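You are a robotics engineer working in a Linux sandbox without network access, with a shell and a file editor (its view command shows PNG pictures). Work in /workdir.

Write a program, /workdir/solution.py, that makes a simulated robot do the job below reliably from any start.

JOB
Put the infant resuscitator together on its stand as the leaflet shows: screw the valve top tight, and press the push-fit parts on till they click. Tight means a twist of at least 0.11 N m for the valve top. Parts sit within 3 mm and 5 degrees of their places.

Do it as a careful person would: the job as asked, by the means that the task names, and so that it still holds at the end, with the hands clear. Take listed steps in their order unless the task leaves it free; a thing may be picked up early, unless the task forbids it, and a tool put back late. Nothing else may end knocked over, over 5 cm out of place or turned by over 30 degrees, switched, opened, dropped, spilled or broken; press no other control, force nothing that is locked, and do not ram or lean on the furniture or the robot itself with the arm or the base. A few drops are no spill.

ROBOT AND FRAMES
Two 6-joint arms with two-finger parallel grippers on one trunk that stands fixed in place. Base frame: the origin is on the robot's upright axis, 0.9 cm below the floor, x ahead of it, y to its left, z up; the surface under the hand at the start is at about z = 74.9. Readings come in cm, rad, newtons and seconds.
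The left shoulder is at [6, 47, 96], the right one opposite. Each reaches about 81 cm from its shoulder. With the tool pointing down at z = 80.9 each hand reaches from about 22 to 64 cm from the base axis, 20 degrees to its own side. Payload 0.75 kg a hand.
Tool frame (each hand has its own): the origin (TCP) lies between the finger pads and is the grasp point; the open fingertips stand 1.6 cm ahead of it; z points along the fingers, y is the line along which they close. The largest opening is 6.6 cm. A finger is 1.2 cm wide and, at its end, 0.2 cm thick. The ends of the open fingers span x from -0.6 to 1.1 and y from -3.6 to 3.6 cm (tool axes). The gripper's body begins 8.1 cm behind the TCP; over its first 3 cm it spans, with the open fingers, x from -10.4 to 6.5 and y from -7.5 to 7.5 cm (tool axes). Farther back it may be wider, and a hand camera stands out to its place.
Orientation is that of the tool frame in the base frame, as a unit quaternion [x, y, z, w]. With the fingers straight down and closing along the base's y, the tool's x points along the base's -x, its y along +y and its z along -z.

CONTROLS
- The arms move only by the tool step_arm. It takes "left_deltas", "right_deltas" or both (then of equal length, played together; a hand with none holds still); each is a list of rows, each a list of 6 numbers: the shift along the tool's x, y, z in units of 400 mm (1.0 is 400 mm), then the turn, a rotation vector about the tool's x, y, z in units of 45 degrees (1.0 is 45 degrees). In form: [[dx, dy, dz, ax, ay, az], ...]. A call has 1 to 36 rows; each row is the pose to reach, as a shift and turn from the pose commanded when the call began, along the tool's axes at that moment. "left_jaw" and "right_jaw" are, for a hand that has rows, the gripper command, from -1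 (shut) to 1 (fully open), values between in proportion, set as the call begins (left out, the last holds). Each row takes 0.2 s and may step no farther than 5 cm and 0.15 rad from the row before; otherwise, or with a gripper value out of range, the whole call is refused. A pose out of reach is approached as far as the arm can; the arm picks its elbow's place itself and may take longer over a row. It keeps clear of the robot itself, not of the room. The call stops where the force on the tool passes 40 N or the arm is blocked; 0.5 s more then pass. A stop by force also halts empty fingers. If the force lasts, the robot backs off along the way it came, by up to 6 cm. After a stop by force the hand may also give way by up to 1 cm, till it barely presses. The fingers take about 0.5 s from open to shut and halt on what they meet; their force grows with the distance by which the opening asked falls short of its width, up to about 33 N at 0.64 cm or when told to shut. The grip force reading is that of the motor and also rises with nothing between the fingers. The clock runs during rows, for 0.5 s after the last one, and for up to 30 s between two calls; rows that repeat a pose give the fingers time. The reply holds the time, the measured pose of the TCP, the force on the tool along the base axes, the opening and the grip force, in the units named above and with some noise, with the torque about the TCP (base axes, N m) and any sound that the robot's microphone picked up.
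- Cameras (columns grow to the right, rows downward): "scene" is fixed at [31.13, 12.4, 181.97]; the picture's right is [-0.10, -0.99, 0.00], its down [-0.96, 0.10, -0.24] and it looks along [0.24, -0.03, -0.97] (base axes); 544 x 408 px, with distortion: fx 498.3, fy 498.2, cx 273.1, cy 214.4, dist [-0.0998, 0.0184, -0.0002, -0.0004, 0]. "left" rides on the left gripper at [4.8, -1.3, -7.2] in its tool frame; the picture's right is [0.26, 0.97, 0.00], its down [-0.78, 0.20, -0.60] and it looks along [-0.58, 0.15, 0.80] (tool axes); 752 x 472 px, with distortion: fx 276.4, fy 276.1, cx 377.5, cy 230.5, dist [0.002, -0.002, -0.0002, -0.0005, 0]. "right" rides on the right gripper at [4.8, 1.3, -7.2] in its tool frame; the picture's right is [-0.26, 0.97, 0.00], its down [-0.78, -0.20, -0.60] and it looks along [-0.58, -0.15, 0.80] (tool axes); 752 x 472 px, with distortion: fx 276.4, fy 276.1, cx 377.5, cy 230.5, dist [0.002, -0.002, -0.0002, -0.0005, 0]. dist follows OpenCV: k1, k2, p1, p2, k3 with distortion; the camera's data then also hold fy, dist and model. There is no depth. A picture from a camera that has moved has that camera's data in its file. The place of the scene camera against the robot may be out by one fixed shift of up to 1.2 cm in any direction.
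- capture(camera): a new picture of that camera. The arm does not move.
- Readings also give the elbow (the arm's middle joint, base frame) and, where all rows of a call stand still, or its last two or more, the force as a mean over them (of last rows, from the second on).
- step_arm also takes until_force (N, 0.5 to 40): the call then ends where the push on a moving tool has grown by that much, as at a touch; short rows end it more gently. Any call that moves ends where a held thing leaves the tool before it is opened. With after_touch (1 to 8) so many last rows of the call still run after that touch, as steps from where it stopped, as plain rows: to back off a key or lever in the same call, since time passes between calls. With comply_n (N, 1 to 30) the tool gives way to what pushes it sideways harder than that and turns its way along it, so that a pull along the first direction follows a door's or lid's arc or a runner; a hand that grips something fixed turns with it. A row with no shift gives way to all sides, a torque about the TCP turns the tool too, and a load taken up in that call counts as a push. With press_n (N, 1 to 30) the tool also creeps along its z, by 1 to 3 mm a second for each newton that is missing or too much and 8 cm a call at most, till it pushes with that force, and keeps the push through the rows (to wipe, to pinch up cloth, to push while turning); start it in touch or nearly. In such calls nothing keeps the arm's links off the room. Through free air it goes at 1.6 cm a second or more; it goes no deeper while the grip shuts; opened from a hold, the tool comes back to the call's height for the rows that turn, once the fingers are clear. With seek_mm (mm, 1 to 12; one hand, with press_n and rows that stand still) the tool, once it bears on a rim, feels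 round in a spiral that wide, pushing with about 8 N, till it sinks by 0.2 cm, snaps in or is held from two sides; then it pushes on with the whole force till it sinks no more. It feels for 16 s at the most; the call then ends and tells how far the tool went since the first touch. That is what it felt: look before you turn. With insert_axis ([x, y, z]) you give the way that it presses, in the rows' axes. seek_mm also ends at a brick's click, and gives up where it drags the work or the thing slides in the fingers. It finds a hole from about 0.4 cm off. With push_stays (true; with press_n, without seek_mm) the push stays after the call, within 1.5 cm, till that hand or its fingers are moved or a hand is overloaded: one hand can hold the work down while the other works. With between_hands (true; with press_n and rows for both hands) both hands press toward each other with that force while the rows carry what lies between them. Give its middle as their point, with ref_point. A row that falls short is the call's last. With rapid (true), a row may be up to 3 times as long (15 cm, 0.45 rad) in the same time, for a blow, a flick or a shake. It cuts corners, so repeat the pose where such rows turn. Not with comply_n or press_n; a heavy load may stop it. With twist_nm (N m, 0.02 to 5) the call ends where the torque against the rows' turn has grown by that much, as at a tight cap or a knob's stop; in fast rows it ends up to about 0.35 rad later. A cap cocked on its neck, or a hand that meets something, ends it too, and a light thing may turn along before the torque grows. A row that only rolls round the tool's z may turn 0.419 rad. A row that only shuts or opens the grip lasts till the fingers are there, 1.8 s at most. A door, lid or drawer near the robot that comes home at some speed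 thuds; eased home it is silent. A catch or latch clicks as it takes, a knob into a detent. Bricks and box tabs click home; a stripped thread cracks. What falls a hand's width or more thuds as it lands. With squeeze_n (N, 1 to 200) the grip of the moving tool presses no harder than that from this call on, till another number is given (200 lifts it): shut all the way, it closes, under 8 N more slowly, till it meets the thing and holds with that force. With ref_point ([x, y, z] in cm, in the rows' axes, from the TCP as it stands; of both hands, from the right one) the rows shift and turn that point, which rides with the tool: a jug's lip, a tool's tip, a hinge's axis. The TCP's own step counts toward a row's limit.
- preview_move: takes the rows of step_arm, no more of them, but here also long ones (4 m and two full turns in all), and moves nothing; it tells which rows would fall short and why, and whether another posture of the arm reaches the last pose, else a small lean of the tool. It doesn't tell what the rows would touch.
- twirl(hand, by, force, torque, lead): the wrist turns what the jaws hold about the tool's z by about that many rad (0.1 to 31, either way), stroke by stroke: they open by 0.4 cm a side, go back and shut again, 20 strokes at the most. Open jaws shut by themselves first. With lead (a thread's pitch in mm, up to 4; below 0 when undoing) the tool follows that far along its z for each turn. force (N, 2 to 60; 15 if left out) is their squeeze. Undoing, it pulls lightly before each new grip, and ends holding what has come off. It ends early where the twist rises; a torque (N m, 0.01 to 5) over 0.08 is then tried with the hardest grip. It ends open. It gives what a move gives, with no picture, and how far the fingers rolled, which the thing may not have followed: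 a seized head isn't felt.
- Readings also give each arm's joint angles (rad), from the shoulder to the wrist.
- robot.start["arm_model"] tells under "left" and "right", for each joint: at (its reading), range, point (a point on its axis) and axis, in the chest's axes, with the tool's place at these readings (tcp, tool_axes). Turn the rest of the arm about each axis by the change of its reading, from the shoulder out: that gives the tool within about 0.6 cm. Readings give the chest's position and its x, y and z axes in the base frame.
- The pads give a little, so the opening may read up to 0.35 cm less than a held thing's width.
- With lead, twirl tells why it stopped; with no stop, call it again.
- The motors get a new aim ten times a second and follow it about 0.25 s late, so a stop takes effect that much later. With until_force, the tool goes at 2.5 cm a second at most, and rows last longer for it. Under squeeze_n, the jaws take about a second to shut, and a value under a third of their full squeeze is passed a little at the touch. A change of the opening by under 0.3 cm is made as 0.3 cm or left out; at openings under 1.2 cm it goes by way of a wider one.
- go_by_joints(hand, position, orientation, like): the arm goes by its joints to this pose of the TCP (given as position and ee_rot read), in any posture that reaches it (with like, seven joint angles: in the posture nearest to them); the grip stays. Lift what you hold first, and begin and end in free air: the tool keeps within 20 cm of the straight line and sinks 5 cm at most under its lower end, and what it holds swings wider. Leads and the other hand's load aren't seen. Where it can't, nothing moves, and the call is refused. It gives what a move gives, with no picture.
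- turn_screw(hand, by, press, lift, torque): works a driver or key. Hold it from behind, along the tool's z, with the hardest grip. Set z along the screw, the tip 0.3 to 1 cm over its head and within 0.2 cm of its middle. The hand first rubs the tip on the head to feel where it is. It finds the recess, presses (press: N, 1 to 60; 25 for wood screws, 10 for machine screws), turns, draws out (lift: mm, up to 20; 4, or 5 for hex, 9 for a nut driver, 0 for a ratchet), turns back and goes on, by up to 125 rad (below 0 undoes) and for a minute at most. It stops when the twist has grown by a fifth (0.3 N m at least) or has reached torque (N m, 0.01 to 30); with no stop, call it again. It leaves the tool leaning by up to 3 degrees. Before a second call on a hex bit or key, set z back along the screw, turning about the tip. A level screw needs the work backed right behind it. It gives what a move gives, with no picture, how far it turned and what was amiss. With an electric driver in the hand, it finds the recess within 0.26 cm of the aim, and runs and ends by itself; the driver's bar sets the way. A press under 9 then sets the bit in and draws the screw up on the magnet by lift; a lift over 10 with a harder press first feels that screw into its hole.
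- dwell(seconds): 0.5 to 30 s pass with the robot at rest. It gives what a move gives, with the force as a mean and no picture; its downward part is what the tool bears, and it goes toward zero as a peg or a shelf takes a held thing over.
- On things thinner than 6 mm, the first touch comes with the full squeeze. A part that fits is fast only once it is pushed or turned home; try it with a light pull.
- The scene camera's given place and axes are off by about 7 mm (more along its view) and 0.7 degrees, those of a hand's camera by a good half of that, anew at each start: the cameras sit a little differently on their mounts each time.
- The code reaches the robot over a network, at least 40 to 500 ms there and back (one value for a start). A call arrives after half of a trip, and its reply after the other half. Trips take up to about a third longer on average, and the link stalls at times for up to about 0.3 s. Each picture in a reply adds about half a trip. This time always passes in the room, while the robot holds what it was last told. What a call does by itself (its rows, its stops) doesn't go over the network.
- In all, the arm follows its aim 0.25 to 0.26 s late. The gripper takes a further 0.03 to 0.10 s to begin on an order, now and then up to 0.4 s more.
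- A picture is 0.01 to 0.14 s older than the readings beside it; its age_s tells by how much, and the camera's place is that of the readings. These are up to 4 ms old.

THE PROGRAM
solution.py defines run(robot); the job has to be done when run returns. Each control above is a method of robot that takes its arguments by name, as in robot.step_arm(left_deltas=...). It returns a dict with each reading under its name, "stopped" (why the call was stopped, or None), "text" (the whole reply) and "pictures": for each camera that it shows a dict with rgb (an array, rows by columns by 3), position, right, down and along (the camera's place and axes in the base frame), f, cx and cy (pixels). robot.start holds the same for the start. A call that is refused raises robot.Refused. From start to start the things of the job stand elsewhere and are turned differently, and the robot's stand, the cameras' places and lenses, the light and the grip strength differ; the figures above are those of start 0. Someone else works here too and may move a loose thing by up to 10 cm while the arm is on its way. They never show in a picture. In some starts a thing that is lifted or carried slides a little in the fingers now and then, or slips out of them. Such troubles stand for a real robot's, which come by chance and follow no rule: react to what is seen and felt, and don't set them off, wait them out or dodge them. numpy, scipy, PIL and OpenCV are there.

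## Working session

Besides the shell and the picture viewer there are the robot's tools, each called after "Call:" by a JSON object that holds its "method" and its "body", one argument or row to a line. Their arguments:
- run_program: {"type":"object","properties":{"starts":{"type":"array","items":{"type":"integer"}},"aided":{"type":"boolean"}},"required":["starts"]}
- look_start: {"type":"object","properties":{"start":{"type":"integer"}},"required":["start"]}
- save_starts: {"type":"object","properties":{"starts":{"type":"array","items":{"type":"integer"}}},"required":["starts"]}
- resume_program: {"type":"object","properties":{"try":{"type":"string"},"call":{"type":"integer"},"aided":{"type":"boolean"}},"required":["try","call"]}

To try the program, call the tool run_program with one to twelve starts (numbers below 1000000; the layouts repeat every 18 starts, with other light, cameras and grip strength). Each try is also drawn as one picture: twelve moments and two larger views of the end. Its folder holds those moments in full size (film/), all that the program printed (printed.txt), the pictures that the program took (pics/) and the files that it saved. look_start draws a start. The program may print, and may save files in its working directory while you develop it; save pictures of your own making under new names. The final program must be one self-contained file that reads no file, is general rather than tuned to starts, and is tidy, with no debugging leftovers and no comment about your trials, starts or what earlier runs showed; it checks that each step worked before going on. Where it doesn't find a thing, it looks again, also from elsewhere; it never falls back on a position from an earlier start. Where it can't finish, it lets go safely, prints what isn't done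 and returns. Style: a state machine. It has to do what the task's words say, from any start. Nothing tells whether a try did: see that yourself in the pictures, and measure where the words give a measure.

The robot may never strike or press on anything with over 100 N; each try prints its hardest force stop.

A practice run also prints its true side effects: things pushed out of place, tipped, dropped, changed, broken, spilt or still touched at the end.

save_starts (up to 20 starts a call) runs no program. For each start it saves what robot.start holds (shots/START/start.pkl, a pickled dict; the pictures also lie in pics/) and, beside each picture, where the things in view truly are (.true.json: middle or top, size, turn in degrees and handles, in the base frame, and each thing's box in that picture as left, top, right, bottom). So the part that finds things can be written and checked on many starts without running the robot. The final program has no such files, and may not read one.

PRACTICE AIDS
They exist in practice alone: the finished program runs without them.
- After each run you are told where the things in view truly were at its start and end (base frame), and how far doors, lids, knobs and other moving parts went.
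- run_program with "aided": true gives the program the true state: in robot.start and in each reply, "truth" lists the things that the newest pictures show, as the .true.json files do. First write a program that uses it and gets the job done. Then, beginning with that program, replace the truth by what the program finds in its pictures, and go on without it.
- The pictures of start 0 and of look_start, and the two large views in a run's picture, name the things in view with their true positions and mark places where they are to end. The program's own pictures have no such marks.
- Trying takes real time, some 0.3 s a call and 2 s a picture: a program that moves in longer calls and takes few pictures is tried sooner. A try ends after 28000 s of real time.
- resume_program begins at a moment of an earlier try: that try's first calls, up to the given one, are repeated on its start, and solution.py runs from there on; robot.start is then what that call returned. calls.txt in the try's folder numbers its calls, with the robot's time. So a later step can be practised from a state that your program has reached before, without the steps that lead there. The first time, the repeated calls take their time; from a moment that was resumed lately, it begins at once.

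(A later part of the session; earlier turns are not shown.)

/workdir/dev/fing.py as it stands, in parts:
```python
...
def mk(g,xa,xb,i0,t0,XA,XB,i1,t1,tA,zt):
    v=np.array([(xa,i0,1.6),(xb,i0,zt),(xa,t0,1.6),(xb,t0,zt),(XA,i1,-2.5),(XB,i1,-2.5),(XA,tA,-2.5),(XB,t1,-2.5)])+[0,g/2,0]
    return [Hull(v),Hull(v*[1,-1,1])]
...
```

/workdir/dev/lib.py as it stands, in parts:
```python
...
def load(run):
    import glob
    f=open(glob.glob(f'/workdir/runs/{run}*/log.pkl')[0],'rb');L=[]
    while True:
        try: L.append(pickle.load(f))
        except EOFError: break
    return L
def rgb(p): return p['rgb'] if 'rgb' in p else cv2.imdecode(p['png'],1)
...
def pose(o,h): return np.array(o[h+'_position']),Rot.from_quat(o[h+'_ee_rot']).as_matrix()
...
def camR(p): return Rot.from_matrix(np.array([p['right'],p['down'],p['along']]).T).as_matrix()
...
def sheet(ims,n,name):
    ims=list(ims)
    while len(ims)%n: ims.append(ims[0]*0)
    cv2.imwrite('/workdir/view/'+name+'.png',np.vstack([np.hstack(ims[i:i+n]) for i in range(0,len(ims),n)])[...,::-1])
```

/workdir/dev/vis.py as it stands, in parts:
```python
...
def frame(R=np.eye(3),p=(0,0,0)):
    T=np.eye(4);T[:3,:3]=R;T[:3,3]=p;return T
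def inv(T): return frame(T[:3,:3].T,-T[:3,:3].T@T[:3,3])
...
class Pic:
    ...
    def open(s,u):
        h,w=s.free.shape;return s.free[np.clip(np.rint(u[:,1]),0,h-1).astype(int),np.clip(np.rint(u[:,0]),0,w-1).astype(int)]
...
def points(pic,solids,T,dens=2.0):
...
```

```bash
cd /workdir && cat dev/lib.py dev/vis.py
```

```text
import numpy as np, pickle, cv2, os, time
from scipy.spatial.transform import Rotation as Rot
np.set_printoptions(precision=2,suppress=True,linewidth=200)
DOWN=np.diag([-1.,1.,-1.])
def Rx(a): return Rot.from_euler('x',a,degrees=True).as_matrix()
def Ry(a): return Rot.from_euler('y',a,degrees=True).as_matrix()
def Rz(a): return Rot.from_euler('z',a,degrees=True).as_matrix()
def rexp(w): return cv2.Rodrigues(np.asarray(w,float))[0]
def rlog(R): return Rot.from_matrix(R).as_rotvec()
def tool(yaw,tilt=0): return Rz(yaw)@Ry(-tilt)@DOWN
class Rec:
    "records all calls"
    def __init__(s,robot):
        s._r=robot;s.start=robot.start;s.Refused=robot.Refused;s.n=0
        s.f=open('log.pkl','wb');s._log('start',{},robot.start)
    def _log(s,name,kw,o):
        o=dict(o);P={}
        for c,p in o.get('pictures',{}).items():
            p=dict(p);p['png']=cv2.imencode('.png',p.pop('rgb'))[1];P[c]=p
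        o['pictures']=P
        pickle.dump((s.n,name,kw,o),s.f);s.f.flush();s.n+=1
    def __getattr__(s,name):
        fn=getattr(s._r,name)
        def call(**kw):
            o=fn(**kw);s._log(name,kw,o);return o
        return call
    def note(s,**kw):
        pickle.dump((s.n,'note',kw,{}),s.f);s.f.flush()
def load(run):
    import glob
    f=open(glob.glob(f'/workdir/runs/{run}*/log.pkl')[0],'rb');L=[]
    while True:
        try: L.append(pickle.load(f))
        except EOFError: break
    return L
def rgb(p): return p['rgb'] if 'rgb' in p else cv2.imdecode(p['png'],1)
class Kin:
    def __init__(s,m,chest):
        k=[0,1,3,4,5,6]
        s.at=np.array(m['at'])[k];s.rng=np.array(m['range'])[k];s.pt=np.array(m['point'])[k]+chest
        s.ax=np.array(m['axis'])[k];s.ax/=np.linalg.norm(s.ax,axis=1)[:,None]
        s.tcp=np.array(m['tcp'])+chest;s.R0=Rot.from_matrix(np.array(m['tool_axes']).T).as_matrix()
    def fk(s,q,jac=False):
        R=np.eye(3);t=np.zeros(3);A=[];P=[]
        for i in range(6):
            A.append(R@s.ax[i]);P.append(R@s.pt[i]+t)
            Ri=rexp(s.ax[i]*(q[i]-s.at[i]));t=t+R@(s.pt[i]-Ri@s.pt[i]);R=R@Ri
        p=R@s.tcp+t
        if jac:
            A=np.array(A);return p,R@s.R0,np.vstack([np.cross(A,p-np.array(P)).T,A.T])
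        return p,R@s.R0
    def ik(s,p,R,q):
        q=np.array(q,float)
        for i in range(60):
            p0,R0,J=s.fk(q,True);e=np.r_[p-p0,20*rlog(R@R0.T)];J[3:]*=20
            if np.abs(e).max()<1e-4:break
            d=np.linalg.solve(J.T@J+1e-2*np.eye(6),J.T@e);q+=d*min(1,0.3/np.abs(d).max())
        return q,np.abs(e).max()
def joints(o,h): return np.array(o[h+'_joint angles'])[[0,1,3,4,5,6]]
def pose(o,h): return np.array(o[h+'_position']),Rot.from_quat(o[h+'_ee_rot']).as_matrix()
class Arm:
    def __init__(s,robot,h):
        s.r=robot;s.h=h;s.last=robot.start
        s.p,s.R=pose(robot.start,h)
        s.k=Kin(robot.start['arm_model'][h],np.array([0,0,96.]))
    def go(s,p,R=None,jaw=None,hold=0,v=3,quiet=False,**kw):
        if R is None:R=s.R
        if not s.ok(p,R):
            print('unreachable',p);return None
        d=s.R.T@(np.array(p)-s.p);w=rlog(s.R.T@R)
        n=int(max(1,np.ceil(np.linalg.norm(d)/v),np.ceil(np.linalg.norm(w)/0.12)))
        rows=[list(d*min(1,k/n)/40)+list(w*min(1,k/n)/(np.pi/4)) for k in range(1,n+1+hold)]
        a={s.h+'_deltas':rows}
        if jaw is not None:a[s.h+'_jaw']=jaw
        s.r.note(hand=s.h,p=np.array(p,float),R=R)
        o=s.r.step_arm(**a,**kw);s.last=o
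        s.p=np.array(p,float);s.R=R
        pm,Rm=pose(o,s.h)
        if not quiet or o['stopped']:print(s.r.n-1,s.h,'cmd',s.p,'err',pm-s.p,np.degrees(rlog(Rm@R.T)),o['stopped'],o[s.h+'_ft_force'],o[s.h+'_finger_gap'],[ (k,v) for k,v in o.items() if 'sound' in k or 'hear' in k])
        return o
    def ok(s,p,R):
        q=joints(s.last,s.h);w=rlog(s.R.T@R)
        for t in np.linspace(0,1,12)[1:]:
            q0=q;q,e=s.k.ik(s.p+(np.array(p)-s.p)*t,s.R@rexp(w*t),q)
            if e>1e-2 or (q<s.k.rng[:,0]+.1).any() or (q>s.k.rng[:,1]-.1).any() or q[2]<0.4 or np.abs(q-q0).max()>0.8:return False
        return True
    def see(s): return s.r.capture(camera=s.h)
    def view(s,target,R,dist,off=(0,0)):
        "put target at dist along a ray a bit above the fingertips"
        sg=1 if s.h=='right' else -1
        c=np.array([4.8,1.3*sg,-7.2]);d=np.array([-0.25+off[0],-0.1*sg+off[1],1.]);d/=np.linalg.norm(d)
        if s.go(np.array(target)-R@(c+d*dist),R,hold=1,quiet=True): return s.see()
def truth(o): return {t['name']:t for t in o.get('truth',[])}
def camR(p): return Rot.from_matrix(np.array([p['right'],p['down'],p['along']]).T).as_matrix()
def proj(p,X,R=None,c=None):
    R=camR(p) if R is None else R;c=p['position'] if c is None else c
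    Y=(np.asarray(X,float)-c)@R;x=Y[...,0]/Y[...,2];y=Y[...,1]/Y[...,2];k1,k2,p1,p2,k3=p['dist'];r2=x*x+y*y;g=1+k1*r2+k2*r2*r2
    return np.stack([p['f']*(x*g+2*p1*x*y+p2*(r2+2*x*x))+p['cx'],p['fy']*(y*g+p1*(r2+2*y*y)+2*p2*x*y)+p['cy']],-1)
def crop(im,c,h,size):
    s=size/(2*h);M=np.array([[s,0,size/2-c[0]*s],[0,s,size/2-c[1]*s]]);return cv2.warpAffine(im,M,(size,size),flags=cv2.INTER_CUBIC),M
def sheet(ims,n,name):
    ims=list(ims)
    while len(ims)%n: ims.append(ims[0]*0)
    cv2.imwrite('/workdir/view/'+name+'.png',np.vstack([np.hstack(ims[i:i+n]) for i in range(0,len(ims),n)])[...,::-1])
import numpy as np, cv2
from scipy.spatial import cKDTree
from scipy.spatial.transform import Rotation
def turn(v): return cv2.Rodrigues(np.asarray(v,float))[0]
def unit(v):
    v=np.asarray(v,float);return v/np.maximum(np.linalg.norm(v,axis=-1,keepdims=True),1e-12)
def frame(R=np.eye(3),p=(0,0,0)):
    T=np.eye(4);T[:3,:3]=R;T[:3,3]=p;return T
def inv(T): return frame(T[:3,:3].T,-T[:3,:3].T@T[:3,3])
def put(T,X): return np.asarray(X,float)@T[:3,:3].T+T[:3,3]

class Lathe:
    """A solid of revolution; the profile (r, z) runs counter-clockwise round the material."""
    def __init__(s,profile,place=np.eye(4)):
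        s.v=np.array(profile,float);s.place=place;s.back=inv(place)
        s.a=s.v;s.b=np.roll(s.v,-1,0);d=unit(s.b-s.a)
        s.n=np.c_[d[:,1],-d[:,0]]
    def edges(s,eye,step):
        e=put(s.back,eye);rho=max(np.hypot(e[0],e[1]),1e-6);phi=np.arctan2(e[1],e[0]);P=[];T=[];K=[]
        for i,(r,z) in enumerate(s.v):
            n0,n1=s.n[i-1],s.n[i]
            if r>0.05:
                m=int(np.clip(2*np.pi*r/step,8,160));t=phi+(np.arange(m)+.5)*2*np.pi/m
                out=rho*np.cos(t-phi)-r
                f0=n0[0]*out+n0[1]*(e[2]-z)>0;f1=n1[0]*out+n1[1]*(e[2]-z)>0
                rim=(f0!=f1)&(n0[0]*n1[1]-n0[1]*n1[0]>0)
                keep=rim|(f0&f1&(n0@n1<0.85));t=t[keep]
                P.append(np.c_[r*np.cos(t),r*np.sin(t),np.full(len(t),z)]);T.append(np.c_[-np.sin(t),np.cos(t),0*t]);K.append(rim[keep])
            if abs(n1[0])>1e-3 and r+s.b[i,0]>0.05:
                c=(r-n1[1]*(e[2]-z)/n1[0])/rho
                if abs(c)<1:
                    d=s.b[i]-s.a[i];m=int(round(np.hypot(*d)/step));u=s.a[i]+np.outer((np.arange(m)+.5)/max(m,1),d)
                    for t in (phi+np.arccos(c),phi-np.arccos(c)):
                        P.append(np.c_[u[:,0]*np.cos(t),u[:,0]*np.sin(t),u[:,1]]);T.append(np.tile(unit([d[0]*np.cos(t),d[0]*np.sin(t),d[1]]),(m,1)));K.append(np.ones(m,bool))
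        return put(s.place,np.vstack(P)),np.vstack(T)@s.place[:3,:3].T,np.concatenate(K)
    def hides(s,points,eye):
        p=put(s.back,points);d=unit(put(s.back,eye)-p)
        A=(d[:,0]**2+d[:,1]**2)[:,None];B=(p[:,0]*d[:,0]+p[:,1]*d[:,1])[:,None];C=(p[:,0]**2+p[:,1]**2)[:,None]
        pz,dz=p[:,2:],d[:,2:];hit=np.zeros(len(p),bool);flat=np.abs(s.n[:,0])<1e-3
        with np.errstate(all='ignore'):
            a,b=s.a[flat],s.b[flat];t=(a[:,1]-pz)/dz;r=np.sqrt(A*t*t+2*B*t+C)
            hit|=((t>0.03)&((r-a[:,0])*(r-b[:,0])<0)).any(1)
            a,b=s.a[~flat],s.b[~flat];k=(b[:,0]-a[:,0])/(b[:,1]-a[:,1]);r0=a[:,0]+k*(pz-a[:,1]);r1=k*dz
            qa,qb,qc=A-r1*r1,B-r0*r1,C-r0*r0;root=np.sqrt(qb*qb-qa*qc)
            for t in ((-qb+root)/qa,(-qb-root)/qa):
                z=pz+t*dz;hit|=((t>0.03)&((z-a[:,1])*(z-b[:,1])<0)).any(1)
        return hit

class Block:
    def __init__(s,low,high): s.low,s.high=np.array(low,float),np.array(high,float)
    def edges(s,eye,step):
        P=[np.zeros((0,3))];T=[np.zeros((0,3))];K=[np.zeros(0,bool)];ends=np.array([s.low,s.high]);front=np.array([eye<s.low,eye>s.high])
        for i in range(3):
            j,k=(i+1)%3,(i+2)%3;m=int(np.clip((s.high[i]-s.low[i])/step,1,60))
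            for a in (0,1):
                for b in (0,1):
                    if front[a,j] or front[b,k]:
                        p=np.zeros((m,3));p[:,i]=s.low[i]+(np.arange(m)+.5)/m*(s.high[i]-s.low[i]);p[:,j]=ends[a,j];p[:,k]=ends[b,k]
                        P.append(p);T.append(np.tile(np.eye(3)[i],(m,1)));K.append(np.full(m,front[a,j]!=front[b,k]))
        return np.vstack(P),np.vstack(T),np.concatenate(K)
    def hides(s,points,eye):
        d=unit(eye-points)+1e-12;a,b=(s.low-points)/d,(s.high-points)/d
        return np.maximum(a,b).min(1)>np.maximum(np.minimum(a,b).max(1),0)+0.03

def outline(solids,eye,step):
    P,T,K=(np.concatenate(x) for x in zip(*[s.edges(eye,step) for s in solids]))
    for s in solids:
        keep=~s.hides(P,eye);P,T,K=P[keep],T[keep],K[keep]
    return P,T,K

class Pic:
    def __init__(s,d,rgb):
        s.d=d;s.rgb=rgb;s.img=rgb.astype(np.float32);s.f=d['f']
        s.free=np.ones(rgb.shape[:2],bool);s.free[:4]=s.free[-4:]=False;s.free[:,:4]=s.free[:,-4:]=False
    def px(s,Y):
        d=s.d;z=np.maximum(Y[...,2],0.5);x=Y[...,0]/z;y=Y[...,1]/z;k1,k2,p1,p2,k3=d['dist'];r2=np.minimum(x*x+y*y,3);g=1+k1*r2+k2*r2*r2
        return np.stack([d['f']*(x*g+2*p1*x*y+p2*(r2+2*x*x))+d['cx'],d['fy']*(y*g+p1*(r2+2*y*y)+2*p2*x*y)+d['cy']],-1)
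    def open(s,u):
        h,w=s.free.shape;return s.free[np.clip(np.rint(u[:,1]),0,h-1).astype(int),np.clip(np.rint(u[:,0]),0,w-1).astype(int)]
    def sample(s,u): return cv2.remap(s.img,u.astype(np.float32),None,cv2.INTER_CUBIC,borderMode=cv2.BORDER_REPLICATE)
    def peaks(s,u,n,reach):
        o=np.arange(-reach-1,reach+1.01,0.5);t=np.c_[-n[:,1],n[:,0]]
        line=sum(s.sample(u[:,None]+o[None,:,None]*n[:,None]+k*t[:,None]) for k in (-1.2,0,1.2))/3
        g=np.linalg.norm(line[:,2:]-line[:,:-2],axis=2)/np.sqrt(line[:,1:-1].mean(2).clip(0)+30)*12;o=o[2:-2]
        l,m,r=g[:,:-2],g[:,1:-1],g[:,2:]
        top=(m>l)&(m>=r)
        return o+0.25*(r-l)/np.maximum(2*m-l-r,1e-6)*top,np.where(top,m,0)

def points(pic,solids,T,dens=2.0):
    eye=inv(T)[:3,3];P,D,K=outline(solids,eye,dens*np.linalg.norm(eye)/pic.f)
    Y=put(T,P);u=pic.px(Y);keep=pic.open(u)&(Y[:,2]>1)
    P,D,K,Y,u=P[keep],D[keep],K[keep],Y[keep],u[keep]
    t=unit(pic.px(Y+0.01*D@T[:3,:3].T)-u);n=np.c_[t[:,1],-t[:,0]]
    w=np.where(K,1,0.5)
    if len(u)>1:
        i,j=cKDTree(u).query_pairs(2.6,output_type='ndarray').T
        close=(np.abs(((u[i]-u[j])*n[i]).sum(1))>0.45)&(np.abs((n[i]*n[j]).sum(1))>0.9)
        crowd=np.zeros(len(u),bool);crowd[i[close]]=crowd[j[close]]=True
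        w=w*np.where(crowd,np.where(K,0.4,0.05),1)
    return P,u,n,w
def match(off,st,cur,sig):
    q=st**2/(st**2+10**2)*(0.4+0.6*st/np.maximum(st.max(1,keepdims=True),1e-6))*np.exp(-0.5*((off-cur[:,None])/sig)**2)
    k=q.argmax(1);i=np.arange(len(k));return off[i,k]-cur,q[i,k]
def nudge(T,x): return T@frame(turn(x[3:]),x[:3])
def jac(pic,T,P,u,n):
    return np.stack([((pic.px(put(nudge(T,np.eye(6)[i]*1e-4),P))-u)*n).sum(1)*1e4 for i in range(6)],1)
def slide(pic,solids,T,reach):
    P,u,n,w=points(pic,solids,T,3.)
    im=cv2.GaussianBlur(pic.img,(0,0),0.8);nm=12/np.sqrt(im.mean(2,keepdims=True)+30)
    gx=cv2.Sobel(im,-1,1,0)/8*nm;gy=cv2.Sobel(im,-1,0,1)/8*nm;mag=(gx*gx+gy*gy).sum(2)
    b=np.rint(np.arctan2(n[:,1],n[:,0])/np.pi*12).astype(int)%12;S=np.zeros((2*reach+1,)*2)
    for k in range(12):
        a=((gx*np.cos(k*np.pi/12)+gy*np.sin(k*np.pi/12))**2).sum(2);m=np.pad((a/(mag+1e-6))**5*np.sqrt(mag)/(np.sqrt(mag)+6),reach)
        for (x,y),ww in zip(np.rint(u[b==k]).astype(int),w[b==k]): S+=ww*m[y:y+2*reach+1,x:x+2*reach+1]
    y,x=np.unravel_index(S.argmax(),S.shape);c=put(T,P).mean(0);c2=c+np.array([x-reach,y-reach,0])*c[2]/pic.f
    return frame(turn(np.cross(unit(c),unit(c2))))@T,S.max()/w.sum()
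def fit(pic,solids,T,prior=(1,1,1,.1,.1,.1),sigs=(2.5,1.5,1,0.7,0.6)):
    T0=T;W0=np.diag(1/np.array(prior,float)**2)
    for sig in sigs:
        P,u,n,w=points(pic,solids,T);off,st=pic.peaks(u,n,np.ceil(2*sig+1));J=jac(pic,T,P,u,n);x=np.zeros(6)
        D=inv(T0)@T;x0=np.r_[D[:3,3],Rotation.from_matrix(D[:3,:3]).as_rotvec()]
        for it in range(5):
            r,q=match(off,st,J@x,sig);ww=w*q/sig**2
            H=J.T@(J*ww[:,None]);x+=np.linalg.solve(H+W0,J.T@(ww*r)-W0@(x0+x))
        T=nudge(T,x)
    return T,H,(w*q).sum()/w.sum(),np.sqrt((ww*r*r).sum()/ww.sum())
def draw(pic,solids,T,size=280,h=None):
    P,u,n,w=points(pic,solids,T,2.5);c=(u.max(0)+u.min(0))/2;h=h or (u.max(0)-u.min(0)).max()*.56
    s=size/(2*h);M=np.array([[s,0,size/2-c[0]*s],[0,s,size/2-c[1]*s]]);im=cv2.warpAffine(pic.rgb,M,(size,size),flags=cv2.INTER_CUBIC)
    im=(255*(im/255.)**0.75).astype(np.uint8)
    for p,ww in zip(u@M[:,:2].T+M[:,2],w): cv2.circle(im,tuple(np.rint(p*8).astype(int)),5,(255,0,255) if ww>.3 else (255,255,0),-1,cv2.LINE_AA,3)
    return im[::-1,::-1]
from scipy.spatial import ConvexHull
class Hull:
    def __init__(s,corners):
        s.v=np.array(corners,float);h=ConvexHull(s.v);s.planes=h.equations;E=[]
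        for i,nb in enumerate(h.neighbors):
            for k,j in enumerate(nb):
                if j>i and s.planes[i,:3]@s.planes[j,:3]<.9999:E.append((i,j,*np.delete(h.simplices[i],k)))
        s.E=E
    def edges(s,eye,step):
        front=s.planes@np.r_[eye,1]>0;P=[np.zeros((0,3))];T=[np.zeros((0,3))];K=[np.zeros(0,bool)]
        for i,j,a,b in s.E:
            if front[i]!=front[j]:
                d=s.v[b]-s.v[a];m=int(np.clip(np.linalg.norm(d)/step,1,60));P.append(s.v[a]+np.outer((np.arange(m)+.5)/m,d));T.append(np.tile(unit(d),(m,1)));K.append(np.full(m,True))
        P,T,K=np.vstack(P),np.vstack(T),np.concatenate(K);k=P[:,2]>-2.4
        return P[k],T[k],K[k]
    def hides(s,points,eye):
        d=unit(eye-points)@s.planes[:,:3].T;h=points@s.planes[:,:3].T+s.planes[:,3];t=-h/(d+1e-12)
        return np.where(d>0,t,np.inf).min(1)>np.maximum(np.where(d<0,t,-np.inf).max(1),0)+.03
```

```bash
cd /workdir && cat dev/shapes0.py dev/fitshape.py dev/fing.py dev/ba.py dev/kinfit2.py; python -c "
import pickle
d=pickle.load(open('dev/shapefit.pkl','rb'))
for k,v in d.items(): print(k, {a:round(float(b),3) for a,b in v[0].items()} if isinstance(v,(tuple,list)) and isinstance(v[0],dict) else type(v))
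"; cat shots/0/*scene*.true.json | head -c 3000; ls shots/0 shots/0/*
```

```text
from vis import *
SIDE=turn([0,np.pi/2,0])
M={
'intake housing':(dict(r1=1.25,z1=2.6,z2=3.8,r2=1.5,z3=4.8,r3=.2),lambda r1,z1,z2,r2,z3,r3:[Lathe([(0,0),(r1,0),(r1,z1),(2.17,z1),(2.17,z2),(r2,z2),(r2,z3),(r3,z3),(r3,5.95),(0,5.95)])]),
'intake disc':(dict(z1=.15,r1=.6,r2=.27,h=1.2),lambda z1,r1,r2,h:[Lathe([(r2,0),(1.4,0),(1.4,z1),(r1,z1),(r1,h),(r2,h)])]),
'resuscitator bag':(dict(r0=1.65,r1=2.0,z1=1.5,a=2.5,b=2.85,b2=3.03,c2=3.03,d=2.85,e=2.4,r2=1.85,z2=11.,z3=11.8,r3=1.5,h=13.),lambda r0,r1,z1,a,b,b2,c2,d,e,r2,z2,z3,r3,h:[Lathe([(0,5),(r0,5),(r0,0),(r1,0),(r1,z1),(a,2.3),(b,3.3),(b2,4.4),(3.08,5.5),(3.08,7),(c2,8.1),(d,9.2),(e,10.2),(r2,z2),(r2,z3),(r3,z3),(r3,h),(0,h)])]),
'valve body':(dict(z1=3.,r1=1.85,r2=1.5,z2=3.4,x=5.,rb=1.,b0=1.2,b1=2.6,rs=.65,b2=3.4,w=.6,a0=1.3,a1=2.4,h=4.),lambda z1,r1,r2,z2,x,rb,b0,b1,rs,b2,w,a0,a1,h:[Lathe([(0,0),(2,0),(2,z1),(r1,z1),(r1,h),(r2,h),(r2,z2),(0,z2)]),Lathe([(0,b0),(rb,b0),(rb,b1),(rs,b1),(rs,b2),(0,b2)],frame(p=(x,0,0))),Block((1.8,-w,a0),(x,w,a1))]),
'face mask':(dict(r0=1.1,r1=1.4,z1=1.6,a=2.4,z2=3.3,z3=3.7,r3=2.5,r4=2.1,r5=1.8,z5=3.7),lambda r0,r1,z1,a,z2,z3,r3,r4,r5,z5:[Lathe([(r0,0),(r1,0),(r1,z1),(a,2.5),(2.8,z2),(2.8,z3),(r3,4),(r4,4),(r5,z5),(r5,3.2),(r0,1.9)])]),
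'pressure limiter':(dict(r0=.72,r1=1.,z1=2.4,r2=.4),lambda r0,r1,z1,r2:[Lathe([(0,1.2),(r0,1.2),(r0,0),(r1,0),(1.03,z1),(r2,z1),(r2,2.8),(0,2.8)])]),
'valve top':(dict(z1=1.4,r1=1.,r2=.8,h=5.),lambda z1,r1,r2,h:[Lathe([(r2,0),(2.22,0),(2.22,z1),(r1,z1),(r1,h),(r2,h)])]),
'exhaust diverter':(dict(r0=1.15,h=1.7,rs=.6,zs=.85,x=3.35),lambda r0,h,rs,zs,x:[Lathe([(r0,1.4),(2,1.4),(2,0),(2.25,0),(2.25,h),(r0,h)]),Lathe([(0,2.1),(rs,2.1),(rs,x),(0,x)],frame(SIDE,(0,0,zs)))]),
'membrane ring':(dict(r0=1.2,z1=.12,r1=1.4,h=1.1),lambda r0,z1,r1,h:[Lathe([(r0,0),(1.9,0),(1.9,z1),(r1,z1),(r1,h),(r0,h)])]),
'lip valve':(dict(z1=.15,r1=.68,z2=1.6,r2=.2,h=2.5),lambda z1,r1,z2,r2,h:[Lathe([(0,0),(1.4,0),(1.4,z1),(r1,z1),(r1,z2),(r2,h),(0,h)])]),
'resuscitator stand':(dict(z1=1.,r0=1.4,r1=2.),lambda z1,r0,r1:[Lathe([(r0,z1),(r1,z1),(r1,3.6),(r0,3.6)]),Block((-7.2,-7.2,0),(7.2,7.2,z1))]),
}
def truepose(t,flip=1):
    R=turn([0,0,np.radians(t['yaw'])]);c=np.array([{'valve body':2,'exhaust diverter':.55}.get(t['name'],0),0,t['size'][2]/2])
    if 'bag' in t['name']:R=R@turn([0,0,np.pi/2])
    if t['tilt']>45:R=R@turn([0,flip*np.pi/2,0])
    elif flip<0:R=R@turn([0,0,np.pi])
    return frame(R,np.array(t['centre'])-R@c)
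from lib import *
from shapes0 import *
import sys
L=load('005');T=truth(L[0][3]);V={};dark={'left':[],'right':[]}
for n,name,kw,o in L:
    if name=='note' and 'part' in kw: part=kw['part']
    if name=='capture' and part in T:
        h,p=list(o['pictures'].items())[0];V.setdefault(part,[]).append((h,p));dark[h].append(rgb(p).max(2))
mask={h:cv2.dilate((np.percentile(d,85,axis=0)<75).astype(np.uint8),np.ones((9,9)))>0 for h,d in dark.items()}
pickle.dump(mask,open('mask1.pkl','wb'))
ims=[];out={}
for part,(par,mk) in M.items():
    par=dict(par);views=[]
    for h,p in V[part]:
        pic=Pic(p,rgb(p));pic.free&=~mask[h];C=frame(camR(p),p['position']);best=None
        for flip in ((1,-1) if part in('resuscitator bag','pressure limiter','valve body','exhaust diverter') else (1,)):
            X=inv(C)@truepose(T[part],flip);X,sc=slide(pic,mk(**par),X,35);X,H,q,rms=fit(pic,mk(**par),X,sigs=(4,3,2.5,1.5))
            if best is None or q>best[0]:best=(q,X,flip)
        views.append([pic,best[1],best[2]])
    keys=list(par)
    for sig in (3,2.5,2,1.5,1.2,1,.8,.7,.7,.7):
        A=np.eye(len(keys))*30;b=np.zeros(len(keys));sol=mk(**par);qs=[]
        for v in views:
            pic=v[0];v[1],H,q,rms=fit(pic,sol,v[1],sigs=(sig,));X=v[1];qs.append((round(q,2),round(rms,2)))
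            P,u,n,w=points(pic,sol,X);off,st=pic.peaks(u,n,np.ceil(2*sig+1));r,q=match(off,st,np.zeros(len(u)),sig);J=jac(pic,X,P,u,n);G=[];w=w*q
            for k in keys:
                P2,u2,n2,_=points(pic,mk(**{**par,k:par[k]+.002}),X);d,j=cKDTree(P2).query(P);g=((u2[j]-u)*(n+n2[j]*np.sign((n*n2[j]).sum(1))[:,None])/2).sum(1)/.002
                w[np.abs(g)>45]=0;G.append(g)
            G=np.array(G).T;JW=J.T*w;G=G-J@np.linalg.solve(JW@J+np.eye(6)*1e-2,JW@G)
            A+=(G.T*w)@G;b+=(G.T*w)@r
        x=np.linalg.solve(A,b)
        for k,d in zip(keys,x):par[k]+=np.clip(d,-.15,.15)
    sd=np.sqrt(np.diag(np.linalg.inv(A)))*.6
    print(part,' '.join(f'{k}={par[k]:.3f}({s:.2f})' for k,s in zip(keys,sd)),[v[2] for v in views],np.array(qs).T.tolist())
    out[part]=(par,[v[1] for v in views])
    ims+=[draw(v[0],mk(**par),v[1],300) for v in (views[0],views[-1])]
pickle.dump(out,open('shapefit.pkl','wb'))
sheet(ims,6,'a')
from lib import *
from vis import *
par=dict(xa=-.45,xb=.6,i0=0.,t0=.2,XA=-1.3,XB=2.4,i1=.35,t1=1.6,tA=1.6,zt=1.6)
def mk(g,xa,xb,i0,t0,XA,XB,i1,t1,tA,zt):
    v=np.array([(xa,i0,1.6),(xb,i0,zt),(xa,t0,1.6),(xb,t0,zt),(XA,i1,-2.5),(XB,i1,-2.5),(XA,tA,-2.5),(XB,t1,-2.5)])+[0,g/2,0]
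    return [Hull(v),Hull(v*[1,-1,1])]
if __name__=='__main__':
  L=load('006');V={'left':[],'right':[]};part=0
  for n,name,kw,o in L:
    if name=='note' and 'part' in kw: part=kw['part']
    if name=='step_arm':last=o
    if name=='capture' and part=='fingers':
        h,p=list(o['pictures'].items())[0];pm,Rm=pose(last,h);X=inv(frame(camR(p),p['position']))@frame(Rm,pm);K=Kin(L[0][3]['arm_model'][h],np.array([0,0,96.]))
        V[h].append((Pic(p,rgb(p)),last[h+'_finger_gap'],X));print(h,last[h+'_finger_gap'],inv(X)[:3,3],Rm.T@(K.fk(joints(last,h))[0]-pm))
  ims=[]
  for h in V:
    for pic,g,X in V[h][0:5:2]: ims.append(draw(pic,mk(g,**par),X,600,h=230))
  sheet(ims,3,'a')
from lib import *
from vis import *
from scipy.optimize import least_squares
import sys
h=sys.argv[1]
mask=pickle.load(open('mask1.pkl','rb'));O=[]
sift=cv2.SIFT_create(1500,contrastThreshold=0.02)
for run in ('004','005'):
    L=load(run);last=prev=L[0][3]
    for n,name,kw,o in L:
        if name=='step_arm':prev=last;last=o
        if name=='capture' and h in o['pictures'] and n<(130 if run=='004' else 272):
            p=o['pictures'][h];g=cv2.cvtColor(rgb(p),cv2.COLOR_RGB2GRAY);k,d=sift.detectAndCompute(g,(cv2.dilate(mask[h].astype(np.uint8),np.ones((15,15)))==0).astype(np.uint8))
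            ok=np.array([a.size<6 for a in k]);u=np.array([a.pt for a in k])[ok];d=d[ok]
            r=cv2.undistortPoints(u[:,None],np.array([[p['f'],0,p['cx']],[0,p['fy'],p['cy']],[0,0,1]]),p['dist'])[:,0]
            O.append(dict(n=n,C=frame(camR(p),p['position']),q=joints(last,h),dq=joints(last,h)-joints(prev,h),r=np.c_[r,np.ones(len(r))],d=d))
K=Kin(L[0][3]['arm_model'][h],np.array([0,0,96.]))
bf=cv2.BFMatcher();I=[];Jx=[];A=[];B=[]
for i,a in enumerate(O):
    for j,b in enumerate(O[:i]):
        if a['C'][:3,2]@b['C'][:3,2]<0.5:continue
        m=[(x.queryIdx,x.trainIdx) for x,y in bf.knnMatch(a['d'],b['d'],2) if x.distance<.65*y.distance]
        if len(m)<8:continue
        m=np.array(m);I+=[i]*len(m);Jx+=[j]*len(m);A+=list(a['r'][m[:,0]]);B+=list(b['r'][m[:,1]])
I,Jx,A,B=map(np.array,(I,Jx,A,B));print(len(O),len(I))
def grav(q):
    p,R,J=K.fk(q,True);c=R@np.array([-2.,0,-11]);Jc=J[:3]+np.cross(J[3:].T,c).T
    return -Jc[2]
for o in O:o['g']=grav(o['q']);p0,R0=K.fk(o['q']);o['E']=inv(frame(R0,p0))@o['C']
def cams(x,mode):
    C=[]
    for o in O:
        d=x[:6].copy()
        if 'g' in mode:d+=x[12:18]*o['g']/np.array([1,40,30,9,9,2])
        if 's' in mode:d+=x[18:24]*np.tanh(o['g']/.5)
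        if 'b' in mode:d+=x[24:30]*np.tanh(o['dq']/0.01)
        p1,R1=K.fk(o['q']+d);C.append(frame(R1,p1)@nudge(o['E'],x[6:12]))
    return np.array(C)
def epi(C,s=0):
    a=np.einsum('nij,nj->ni',C[I,:3,:3],A*[1,1,1+s]);b=np.einsum('nij,nj->ni',C[Jx,:3,:3],B*[1,1,1+s]);t=C[I,:3,3]-C[Jx,:3,3]
    na=np.einsum('nji,nj->ni',C[I,:3,:3],np.cross(t,b));nb=np.einsum('nji,nj->ni',C[Jx,:3,:3],np.cross(t,a))
    return 276*(a*np.cross(t,b)).sum(1)/np.sqrt((na[:,:2]**2).sum(1)+(nb[:,:2]**2).sum(1)+1e-9)
def res(x,mode): return np.r_[epi(cams(x,mode),x[30]*('f' in mode)),x[:6]/.05,x[6:9]/.4,x[9:12]/.007,x[12:]/.02]
x0=np.zeros(31)
for fs in (8,3,1): x0=least_squares(res,x0,args=('',),loss='cauchy',f_scale=fs,x_scale='jac',max_nfev=15).x
ok=np.abs(epi(cams(x0,'')))<3;I,Jx,A,B=I[ok],Jx[ok],A[ok],B[ok];print(ok.mean())
for mode in ('','f','g','s','b','gs','gsb'):
    s=least_squares(res,x0,args=(mode,),loss='soft_l1',f_scale=.3,x_scale='jac',max_nfev=15);x=s.x
    print(mode,'med px %.3f'%np.median(np.abs(s.fun[:len(I)])),'off',np.degrees(x[:6]),'cam',x[6:9],np.degrees(x[9:12]),'g',np.degrees(x[12:18]),'s',np.degrees(x[18:24]),'b',np.degrees(x[24:30]),round(x[30],4))
from lib import *
from vis import *
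from scipy.optimize import least_squares
obs,am=pickle.load(open('obs1.pkl','rb'))
K=Kin(am['right'],np.array([0,0,96.]))
O=[o for o in obs if o['h']=='right' and 'stand' in o['part']]
def grav(q):
    p,R,J=K.fk(q,True);c=R@np.array([-2.,0,-11]);Jc=J[:3]+np.cross(J[3:].T,c).T
    return -Jc[2]
def dq(x,o,mode):
    g=grav(o['q']);d=x[:6].copy()
    if 'g' in mode:d+=x[18:24]*g/np.array([1,40,30,9,9,2])
    if 's' in mode:d+=x[24:30]*np.sign(g)
    if 'b' in mode:d+=x[30:36]*np.tanh(o['dq']/0.01)
    return d
def res(x,mode,show=False):
    r=[]
    for o in O:
        p0,R0=K.fk(o['q']);p1,R1=K.fk(o['q']+dq(x,o,mode));C=frame(R1,p1)@inv(frame(R0,p0))@nudge(o['C'],x[6:12])
        W=nudge(o['W'],x[12:18]);D=inv(o['X'])@inv(C)@W;e=np.r_[put(D,[0,0,2])-[0,0,2],rlog(D[:3,:3])]
        r+=list(e/[.05,.05,.05,.003,.003,.003])
        if show:
            Ct=W@inv(o['X']);E=Ct@inv(C);J=K.fk(o['q'],True)[2];tw=np.r_[put(E,p1)-p1,rlog(E[:3,:3])]
            print(o['n'],tw[:3],np.degrees(tw[3:]),'dq',np.degrees(np.linalg.solve(J,tw)),'g',grav(o['q'])[3:],'mv',o['dq'])
    return np.r_[r,x[:6]/.05,x[6:9]/.4,x[9:12]/.007,x[12:15]/.04,x[15:17]/1e-4,x[17]/.006,x[18:]/.02]
for mode in ('','g','gs','gb','gsb'):
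    s=least_squares(res,np.zeros(36),args=(mode,),loss='soft_l1');x=s.x;r=s.fun[:6*len(O)].reshape(-1,6)
    print(mode,'rms',r.std(0)*[.05,.05,.05,.17,.17,.17],'\n off',np.degrees(x[:6]),'cam',x[6:9],np.degrees(x[9:12]),'g',np.degrees(x[18:24]),'s',np.degrees(x[24:30]),'b',np.degrees(x[30:]))
    if mode=='g':res(x,mode,True)
intake housing {'r1': 1.265, 'z1': 2.322, 'z2': 3.471, 'r2': 1.569, 'z3': 4.41, 'r3': 0.21}
intake disc {'z1': 0.158, 'r1': 0.603, 'r2': 0.239, 'h': 1.146}
resuscitator bag {'r0': 1.787, 'r1': 2.001, 'z1': 1.385, 'a': 2.556, 'b': 2.921, 'b2': 3.09, 'c2': 3.077, 'd': 3.022, 'e': 2.782, 'r2': 1.956, 'z2': 11.342, 'z3': 11.721, 'r3': 1.568, 'h': 12.821}
valve body {'z1': 2.909, 'r1': 1.759, 'r2': 1.535, 'z2': 3.436, 'x': 5.127, 'rb': 1.017, 'b0': 1.508, 'b1': 2.603, 'rs': 0.704, 'b2': 3.411, 'w': 0.546, 'a0': 1.44, 'a1': 2.343, 'h': 3.876}
face mask {'r0': 1.241, 'r1': 1.511, 'z1': 1.481, 'a': 2.434, 'z2': 3.229, 'z3': 3.68, 'r3': 2.55, 'r4': 2.08, 'r5': 1.771, 'z5': 3.684}
pressure limiter {'r0': 0.785, 'r1': 1.024, 'z1': 2.339, 'r2': 0.372}
valve top {'z1': 1.313, 'r1': 1.041, 'r2': 0.784, 'h': 4.944}
exhaust diverter {'r0': 1.119, 'h': 1.601, 'rs': 0.685, 'zs': 0.714, 'x': 3.393}
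membrane ring {'r0': 1.168, 'z1': 0.103, 'r1': 1.434, 'h': 1.057}
lip valve {'z1': 0.185, 'r1': 0.749, 'z2': 1.614, 'r2': 0.198, 'h': 2.45}
resuscitator stand {'z1': 1.158, 'r0': 1.473, 'r1': 1.967}
shots/0/start.pkl

shots/0:
pics
start.pkl

shots/0/pics:
000_left.json
000_left.png
000_left.true.json
000_right.json
000_right.png
000_right.true.json
000_scene.json
000_scene.png
000_scene.true.jsoncat: 'shots/0/*scene*.true.json': No such file or directory
```

View /workdir/start0/pics/000_scene.png

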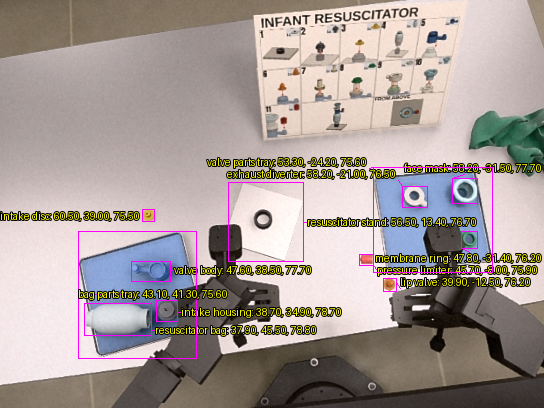

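View /workdir/view/l0.png

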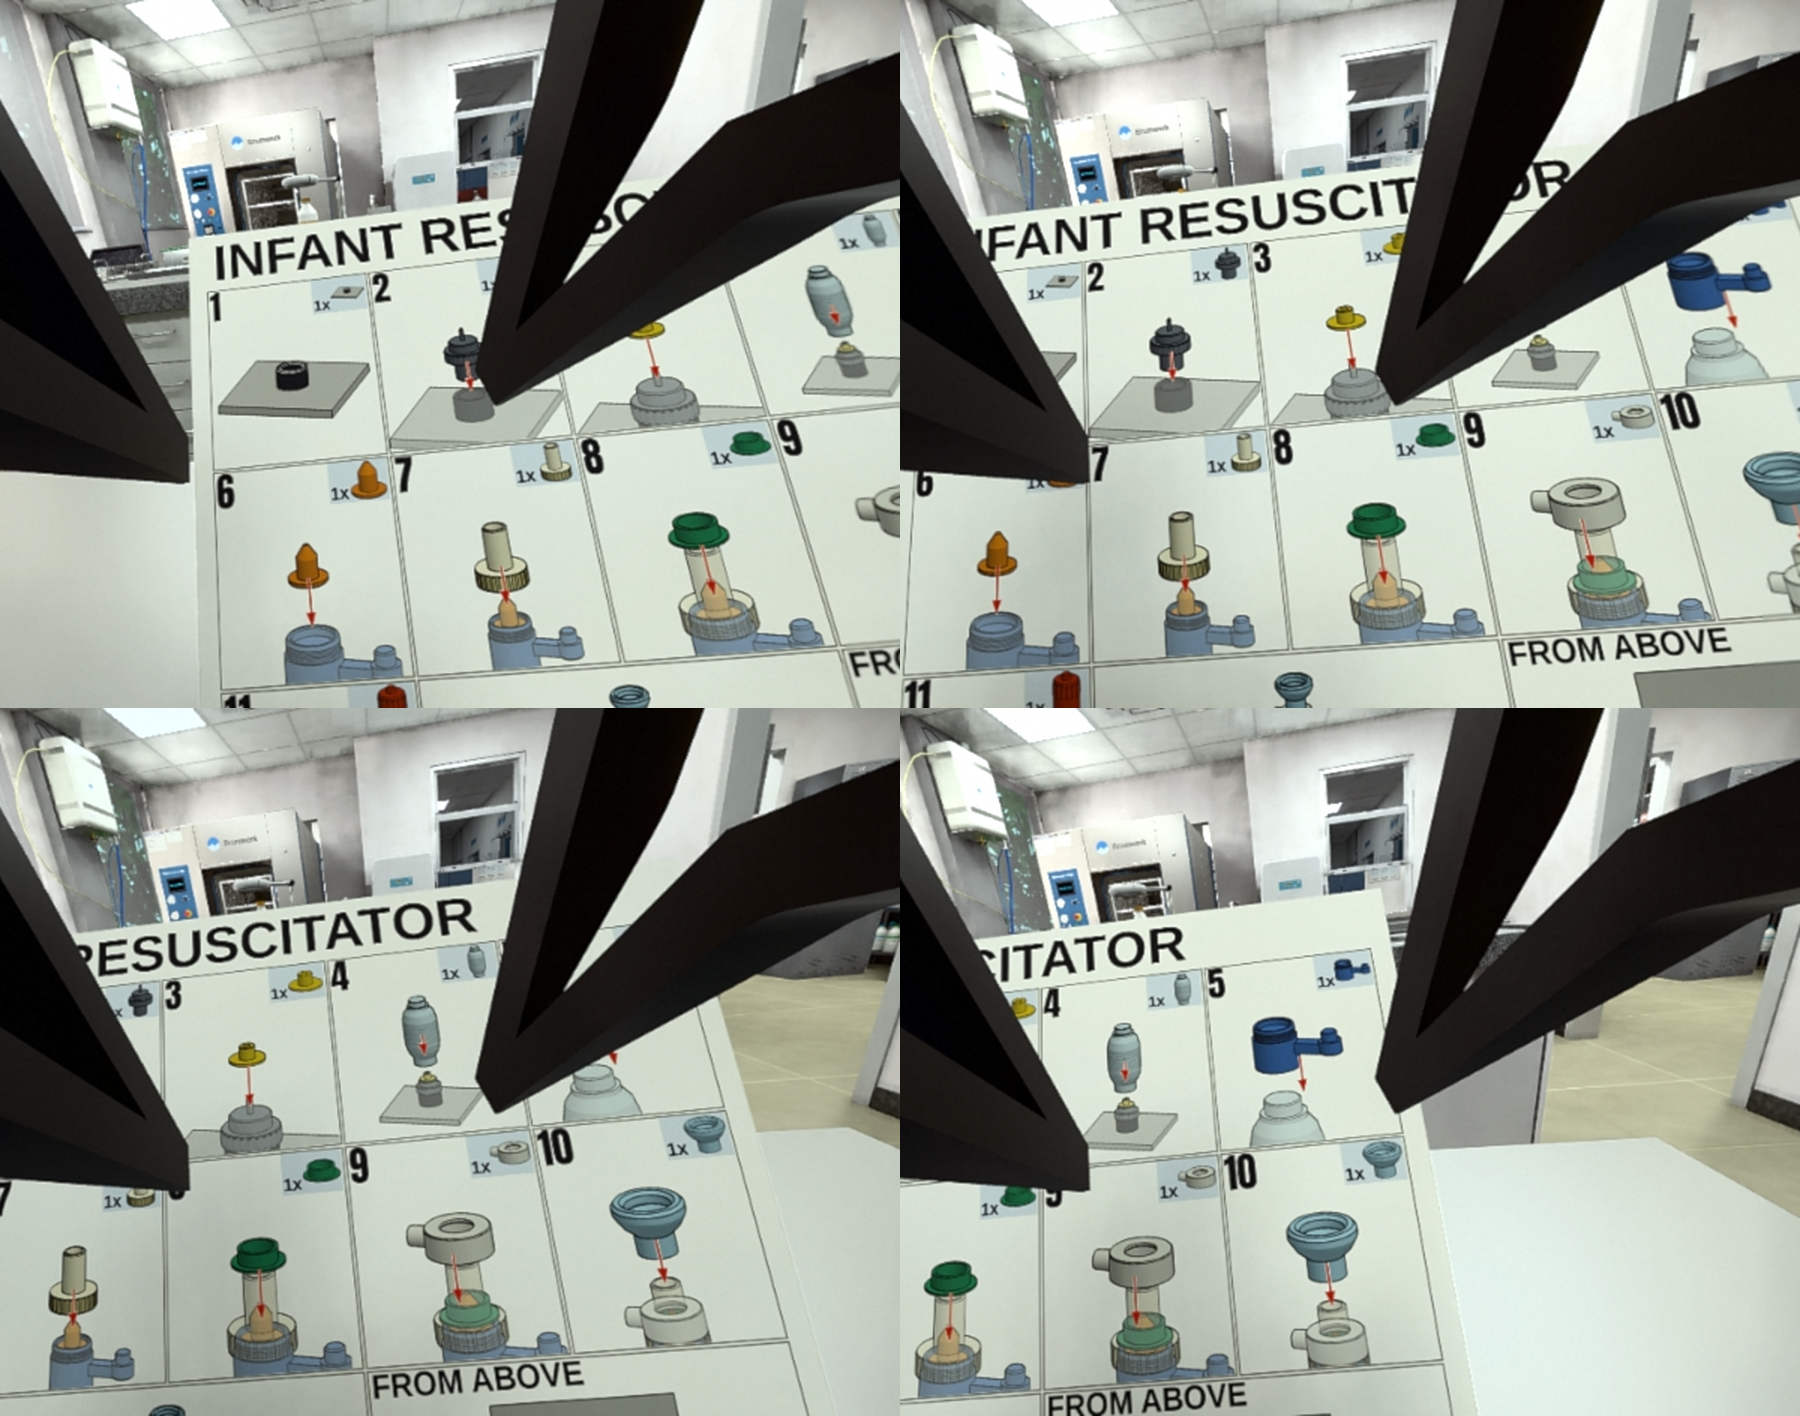

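```bash
cd /workdir && cat shots/0/pics/000_scene.true.json | tr -d ' \n' | head -c 4000; echo; python -c "
import pickle
d=pickle.load(open('shots/0/start.pkl','rb'))
for k,v in d.items():
    if k not in('pictures','text','truth'):print(k,v)
print({k:v for k,v in d['pictures']['left'].items() if k!='rgb'})
"; ls runs/006_start17
```

```text
{"time_s":0.0,"things":[{"name":"resuscitatorstand","centre":[56.5,13.4,76.7],"size":[14.4,14.4,3.6],"yaw":157.0,"tilt":0,"foot_top_z":[74.9,78.5],"box":[228,182,303,261]},{"name":"intakehousing","centre":[38.7,34.9,78.7],"size":[4.4,4.4,6.0],"yaw":-80.0,"tilt":0,"foot_top_z":[75.7,81.7],"box":[156,300,177,321]},{"name":"intakedisc","centre":[60.5,39.0,75.5],"size":[2.8,2.8,1.2],"yaw":126.0,"tilt":0,"foot_top_z":[74.9,76.1],"box":[142,209,154,221]},{"name":"lipvalve","centre":[39.9,-12.5,76.2],"size":[2.8,2.8,2.5],"yaw":-172.0,"tilt":0,"foot_top_z":[74.9,77.4],"box":[383,278,396,291]},{"name":"membranering","centre":[47.8,-31.4,76.2],"size":[3.8,3.8,1.1],"yaw":-90.0,"tilt":0,"foot_top_z":[75.7,76.8],"box":[461,231,477,248]},{"name":"resuscitatorbag","centre":[37.9,45.5,78.8],"size":[6.2,6.2,13.0],"yaw":86.0,"tilt":90,"foot_top_z":[75.7,81.9],"box":[84,303,151,335]},{"name":"valvebody","centre":[47.6,38.5,77.7],"size":[8.0,4.0,4.0],"yaw":79.0,"tilt":0,"foot_top_z":[75.7,79.7],"box":[131,261,170,281]},{"name":"valvetop","centre":[46.7,-25.3,78.2],"size":[4.5,4.5,5.0],"yaw":77.0,"tilt":0,"foot_top_z":[75.7,80.7]},{"name":"exhaustdiverter","centre":[58.2,-21.0,76.5],"size":[5.6,4.5,1.7],"yaw":48.0,"tilt":0,"foot_top_z":[75.7,77.4],"box":[402,186,427,207]},{"name":"facemask","centre":[58.2,-31.5,77.7],"size":[5.6,5.6,4.0],"yaw":135.0,"tilt":0,"foot_top_z":[75.7,79.7],"box":[452,178,477,203]},{"name":"pressurelimiter","centre":[45.7,-8.0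,75.9],"size":[2.1,2.1,2.8],"yaw":83.0,"tilt":90,"foot_top_z":[74.9,77.0],"box":[359,254,373,265]},{"name":"bagpartstray","centre":[43.1,41.3,75.6],"size":[24.0,22.0,1.4],"yaw":-80.0,"tilt":0,"foot_top_z":[74.9,76.3],"box":[78,231,196,358]},{"name":"valvepartstray","centre":[53.3,-24.2,75.6],"size":[24.0,22.0,1.4],"yaw":-90.0,"tilt":0,"foot_top_z":[74.9,76.3],"box":[373,167,492,272]}]}
stopped None
time_s 0.0
left_position [36.67, 19.85, 99.94]
left_ee_rot [0.002, 1.0, 0.006, -0.006]
left_ft_force [-0.2, -0.5, -0.9]
left_torque [-0.05, -0.06, -0.01]
left_finger_gap 6.59
left_grasp_force 0.0
left_joint angles [0.724, 0.194, 0.0, 1.522, 0.0, 1.443, 0.719]
left_elbow [14.7, 39.29, 124.29]
right_position [33.29, -11.61, 103.67]
right_ee_rot [-0.002, 1.0, -0.006, -0.005]
right_ft_force [-0.8, -0.7, -0.7]
right_torque [-0.02, 0.07, 0.0]
right_finger_gap 6.59
right_grasp_force 0.1
right_joint angles [0.913, 0.318, 0.0, 1.22, 0.0, 1.62, 0.909]
right_elbow [15.21, -35.11, 122.6]
chest position [0.01, 0.0, 96.0]
chest axes [[1.0, 0.0, 0.0], [0.0, 1.0, 0.0], [0.0, 0.0, 1.0]]
arm_model {'left': {'at': [0.72449, 0.19443, 0.00017, 1.52228, -0.00035, 1.44339, 0.71977], 'range': [[-3.05433, 3.05433], [-1.81514, 1.22173], [0.0, 0.0], [0.03491, 3.10669], [-3.05433, 3.05433], [-1.8326, 2.19911], [-3.05433, 3.05433]], 'point': [[6.0, 47.0, -4.81], [6.0, 47.0, 0.0], [6.0, 47.0, 0.0], [14.71, 39.29, 28.28], [29.53, 26.17, 25.38], [36.94, 19.61, 23.92], [36.8, 19.75, 13.45]], 'axis': [[0.0, 0.0, -1.0], [0.6628, 0.7488, 0.0], [0.0, 0.0, 0.0], [0.6628, 0.7488, 0.0], [-0.7408, 0.6558, 0.1454], [0.6628, 0.7488, 0.0004], [0.0136, -0.0125, 0.9998]], 'slides': [False, False, False, False, False, False, False], 'tcp': [36.68, 19.86, 3.95], 'tool_axes': [[-0.9999, 0.004, 0.0128], [0.0042, 0.9999, 0.0125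], [-0.0128, 0.0125, -0.9998]]}, 'right': {'at': [0.91351, 0.31748, 0.0, 1.21999, 0.00052, 1.62054, 0.90879], 'range': [[-3.05433, 3.05433], [-1.81514, 1.22173], [0.0, 0.0], [0.03491, 3.10669], [-3.05433, 3.05433], [-1.8326, 2.19911], [-3.05433, 3.05433]], 'point': [[6.0, -47.0, -4.8], [6.0, -47.0, 0.0], [6.0, -47.0, 0.0], [15.18, -35.11, 26.64], [27.39, -19.28, 27.31], [33.5, -11.37, 27.64], [33.39, -11.5, 17.16]], 'axis': [[0.0, 0.0, 1.0], [-0.7916, 0.611, 0.0], [0.0, 0.0, 0.0], [-0.7916, 0.611, 0.0], [0.6106, 0.7912, 0.0332], [-0.7917, 0.611, 0.0005], [-0.0104, -0.0127, -0.9999]], 'slides': [False, False, False, False, False, False, False], 'tcp': [33.3, -11.62, 7.67], 'tool_axes': [[-0.9999, -0.004, 0.0097], [-0.0041, 0.9999, -0.0127], [-0.0097, -0.0127, -0.9999]]}}
{'position': array([ 31.95,  18.49, 107.26]), 'right': array([-0.2521,  0.9676,  0.0134]), 'down': array([0.784 , 0.1961, 0.589 ]), 'along': array([ 0.5673,  0.159 , -0.808 ]), 'f': 276.4, 'cx': 377.5, 'cy': 230.5, 'fy': 276.1, 'dist': array([ 0.002 , -0.002 , -0.0002, -0.0005,  0.    ]), 'model': 'radial', 'age_s': 0.045}
calls.txt
film
film.png
log.pkl
pics
printed.txt
solution.py
```

```bash
cd /workdir/dev && cat > fing2.py <<'E'
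from lib import *
from vis import *
from fing import mk
par=dict(xa=-.45,xb=.6,i0=0.,t0=.2,XA=-1.3,XB=1.9,i1=.35,t1=1.3,tA=1.6,zt=1.6)
L=load('006');V={'left':[],'right':[]};part=0
for n,name,kw,o in L:
    if name=='note' and 'part' in kw: part=kw['part']
    if name=='step_arm':last=o
    if name=='capture' and part=='fingers':
        h,p=list(o['pictures'].items())[0];pm,Rm=pose(last,h);X=inv(frame(camR(p),p['position']))@frame(Rm,pm)
        V[h].append((Pic(p,rgb(p)),last[h+'_finger_gap'],X))
ims=[]
for h,k in (('left',0),('left',3),('right',0),('right',6)):
    pic,g,X=V[h][k];im=cv2.resize((255*(pic.rgb/255.)**.5).astype(np.uint8),None,fx=1.25,fy=1.25);P,u,n,w=points(pic,mk(g,**par),X,6)
    for p in u:cv2.circle(im,tuple(np.rint(p*1.25).astype(int)),1,(255,0,255),-1)
    ims.append(im[::-1,::-1]);print(g)
sheet(ims,2,'a')
E
python fing2.py
```

```text
6.6
2.6
6.6
0.0
```

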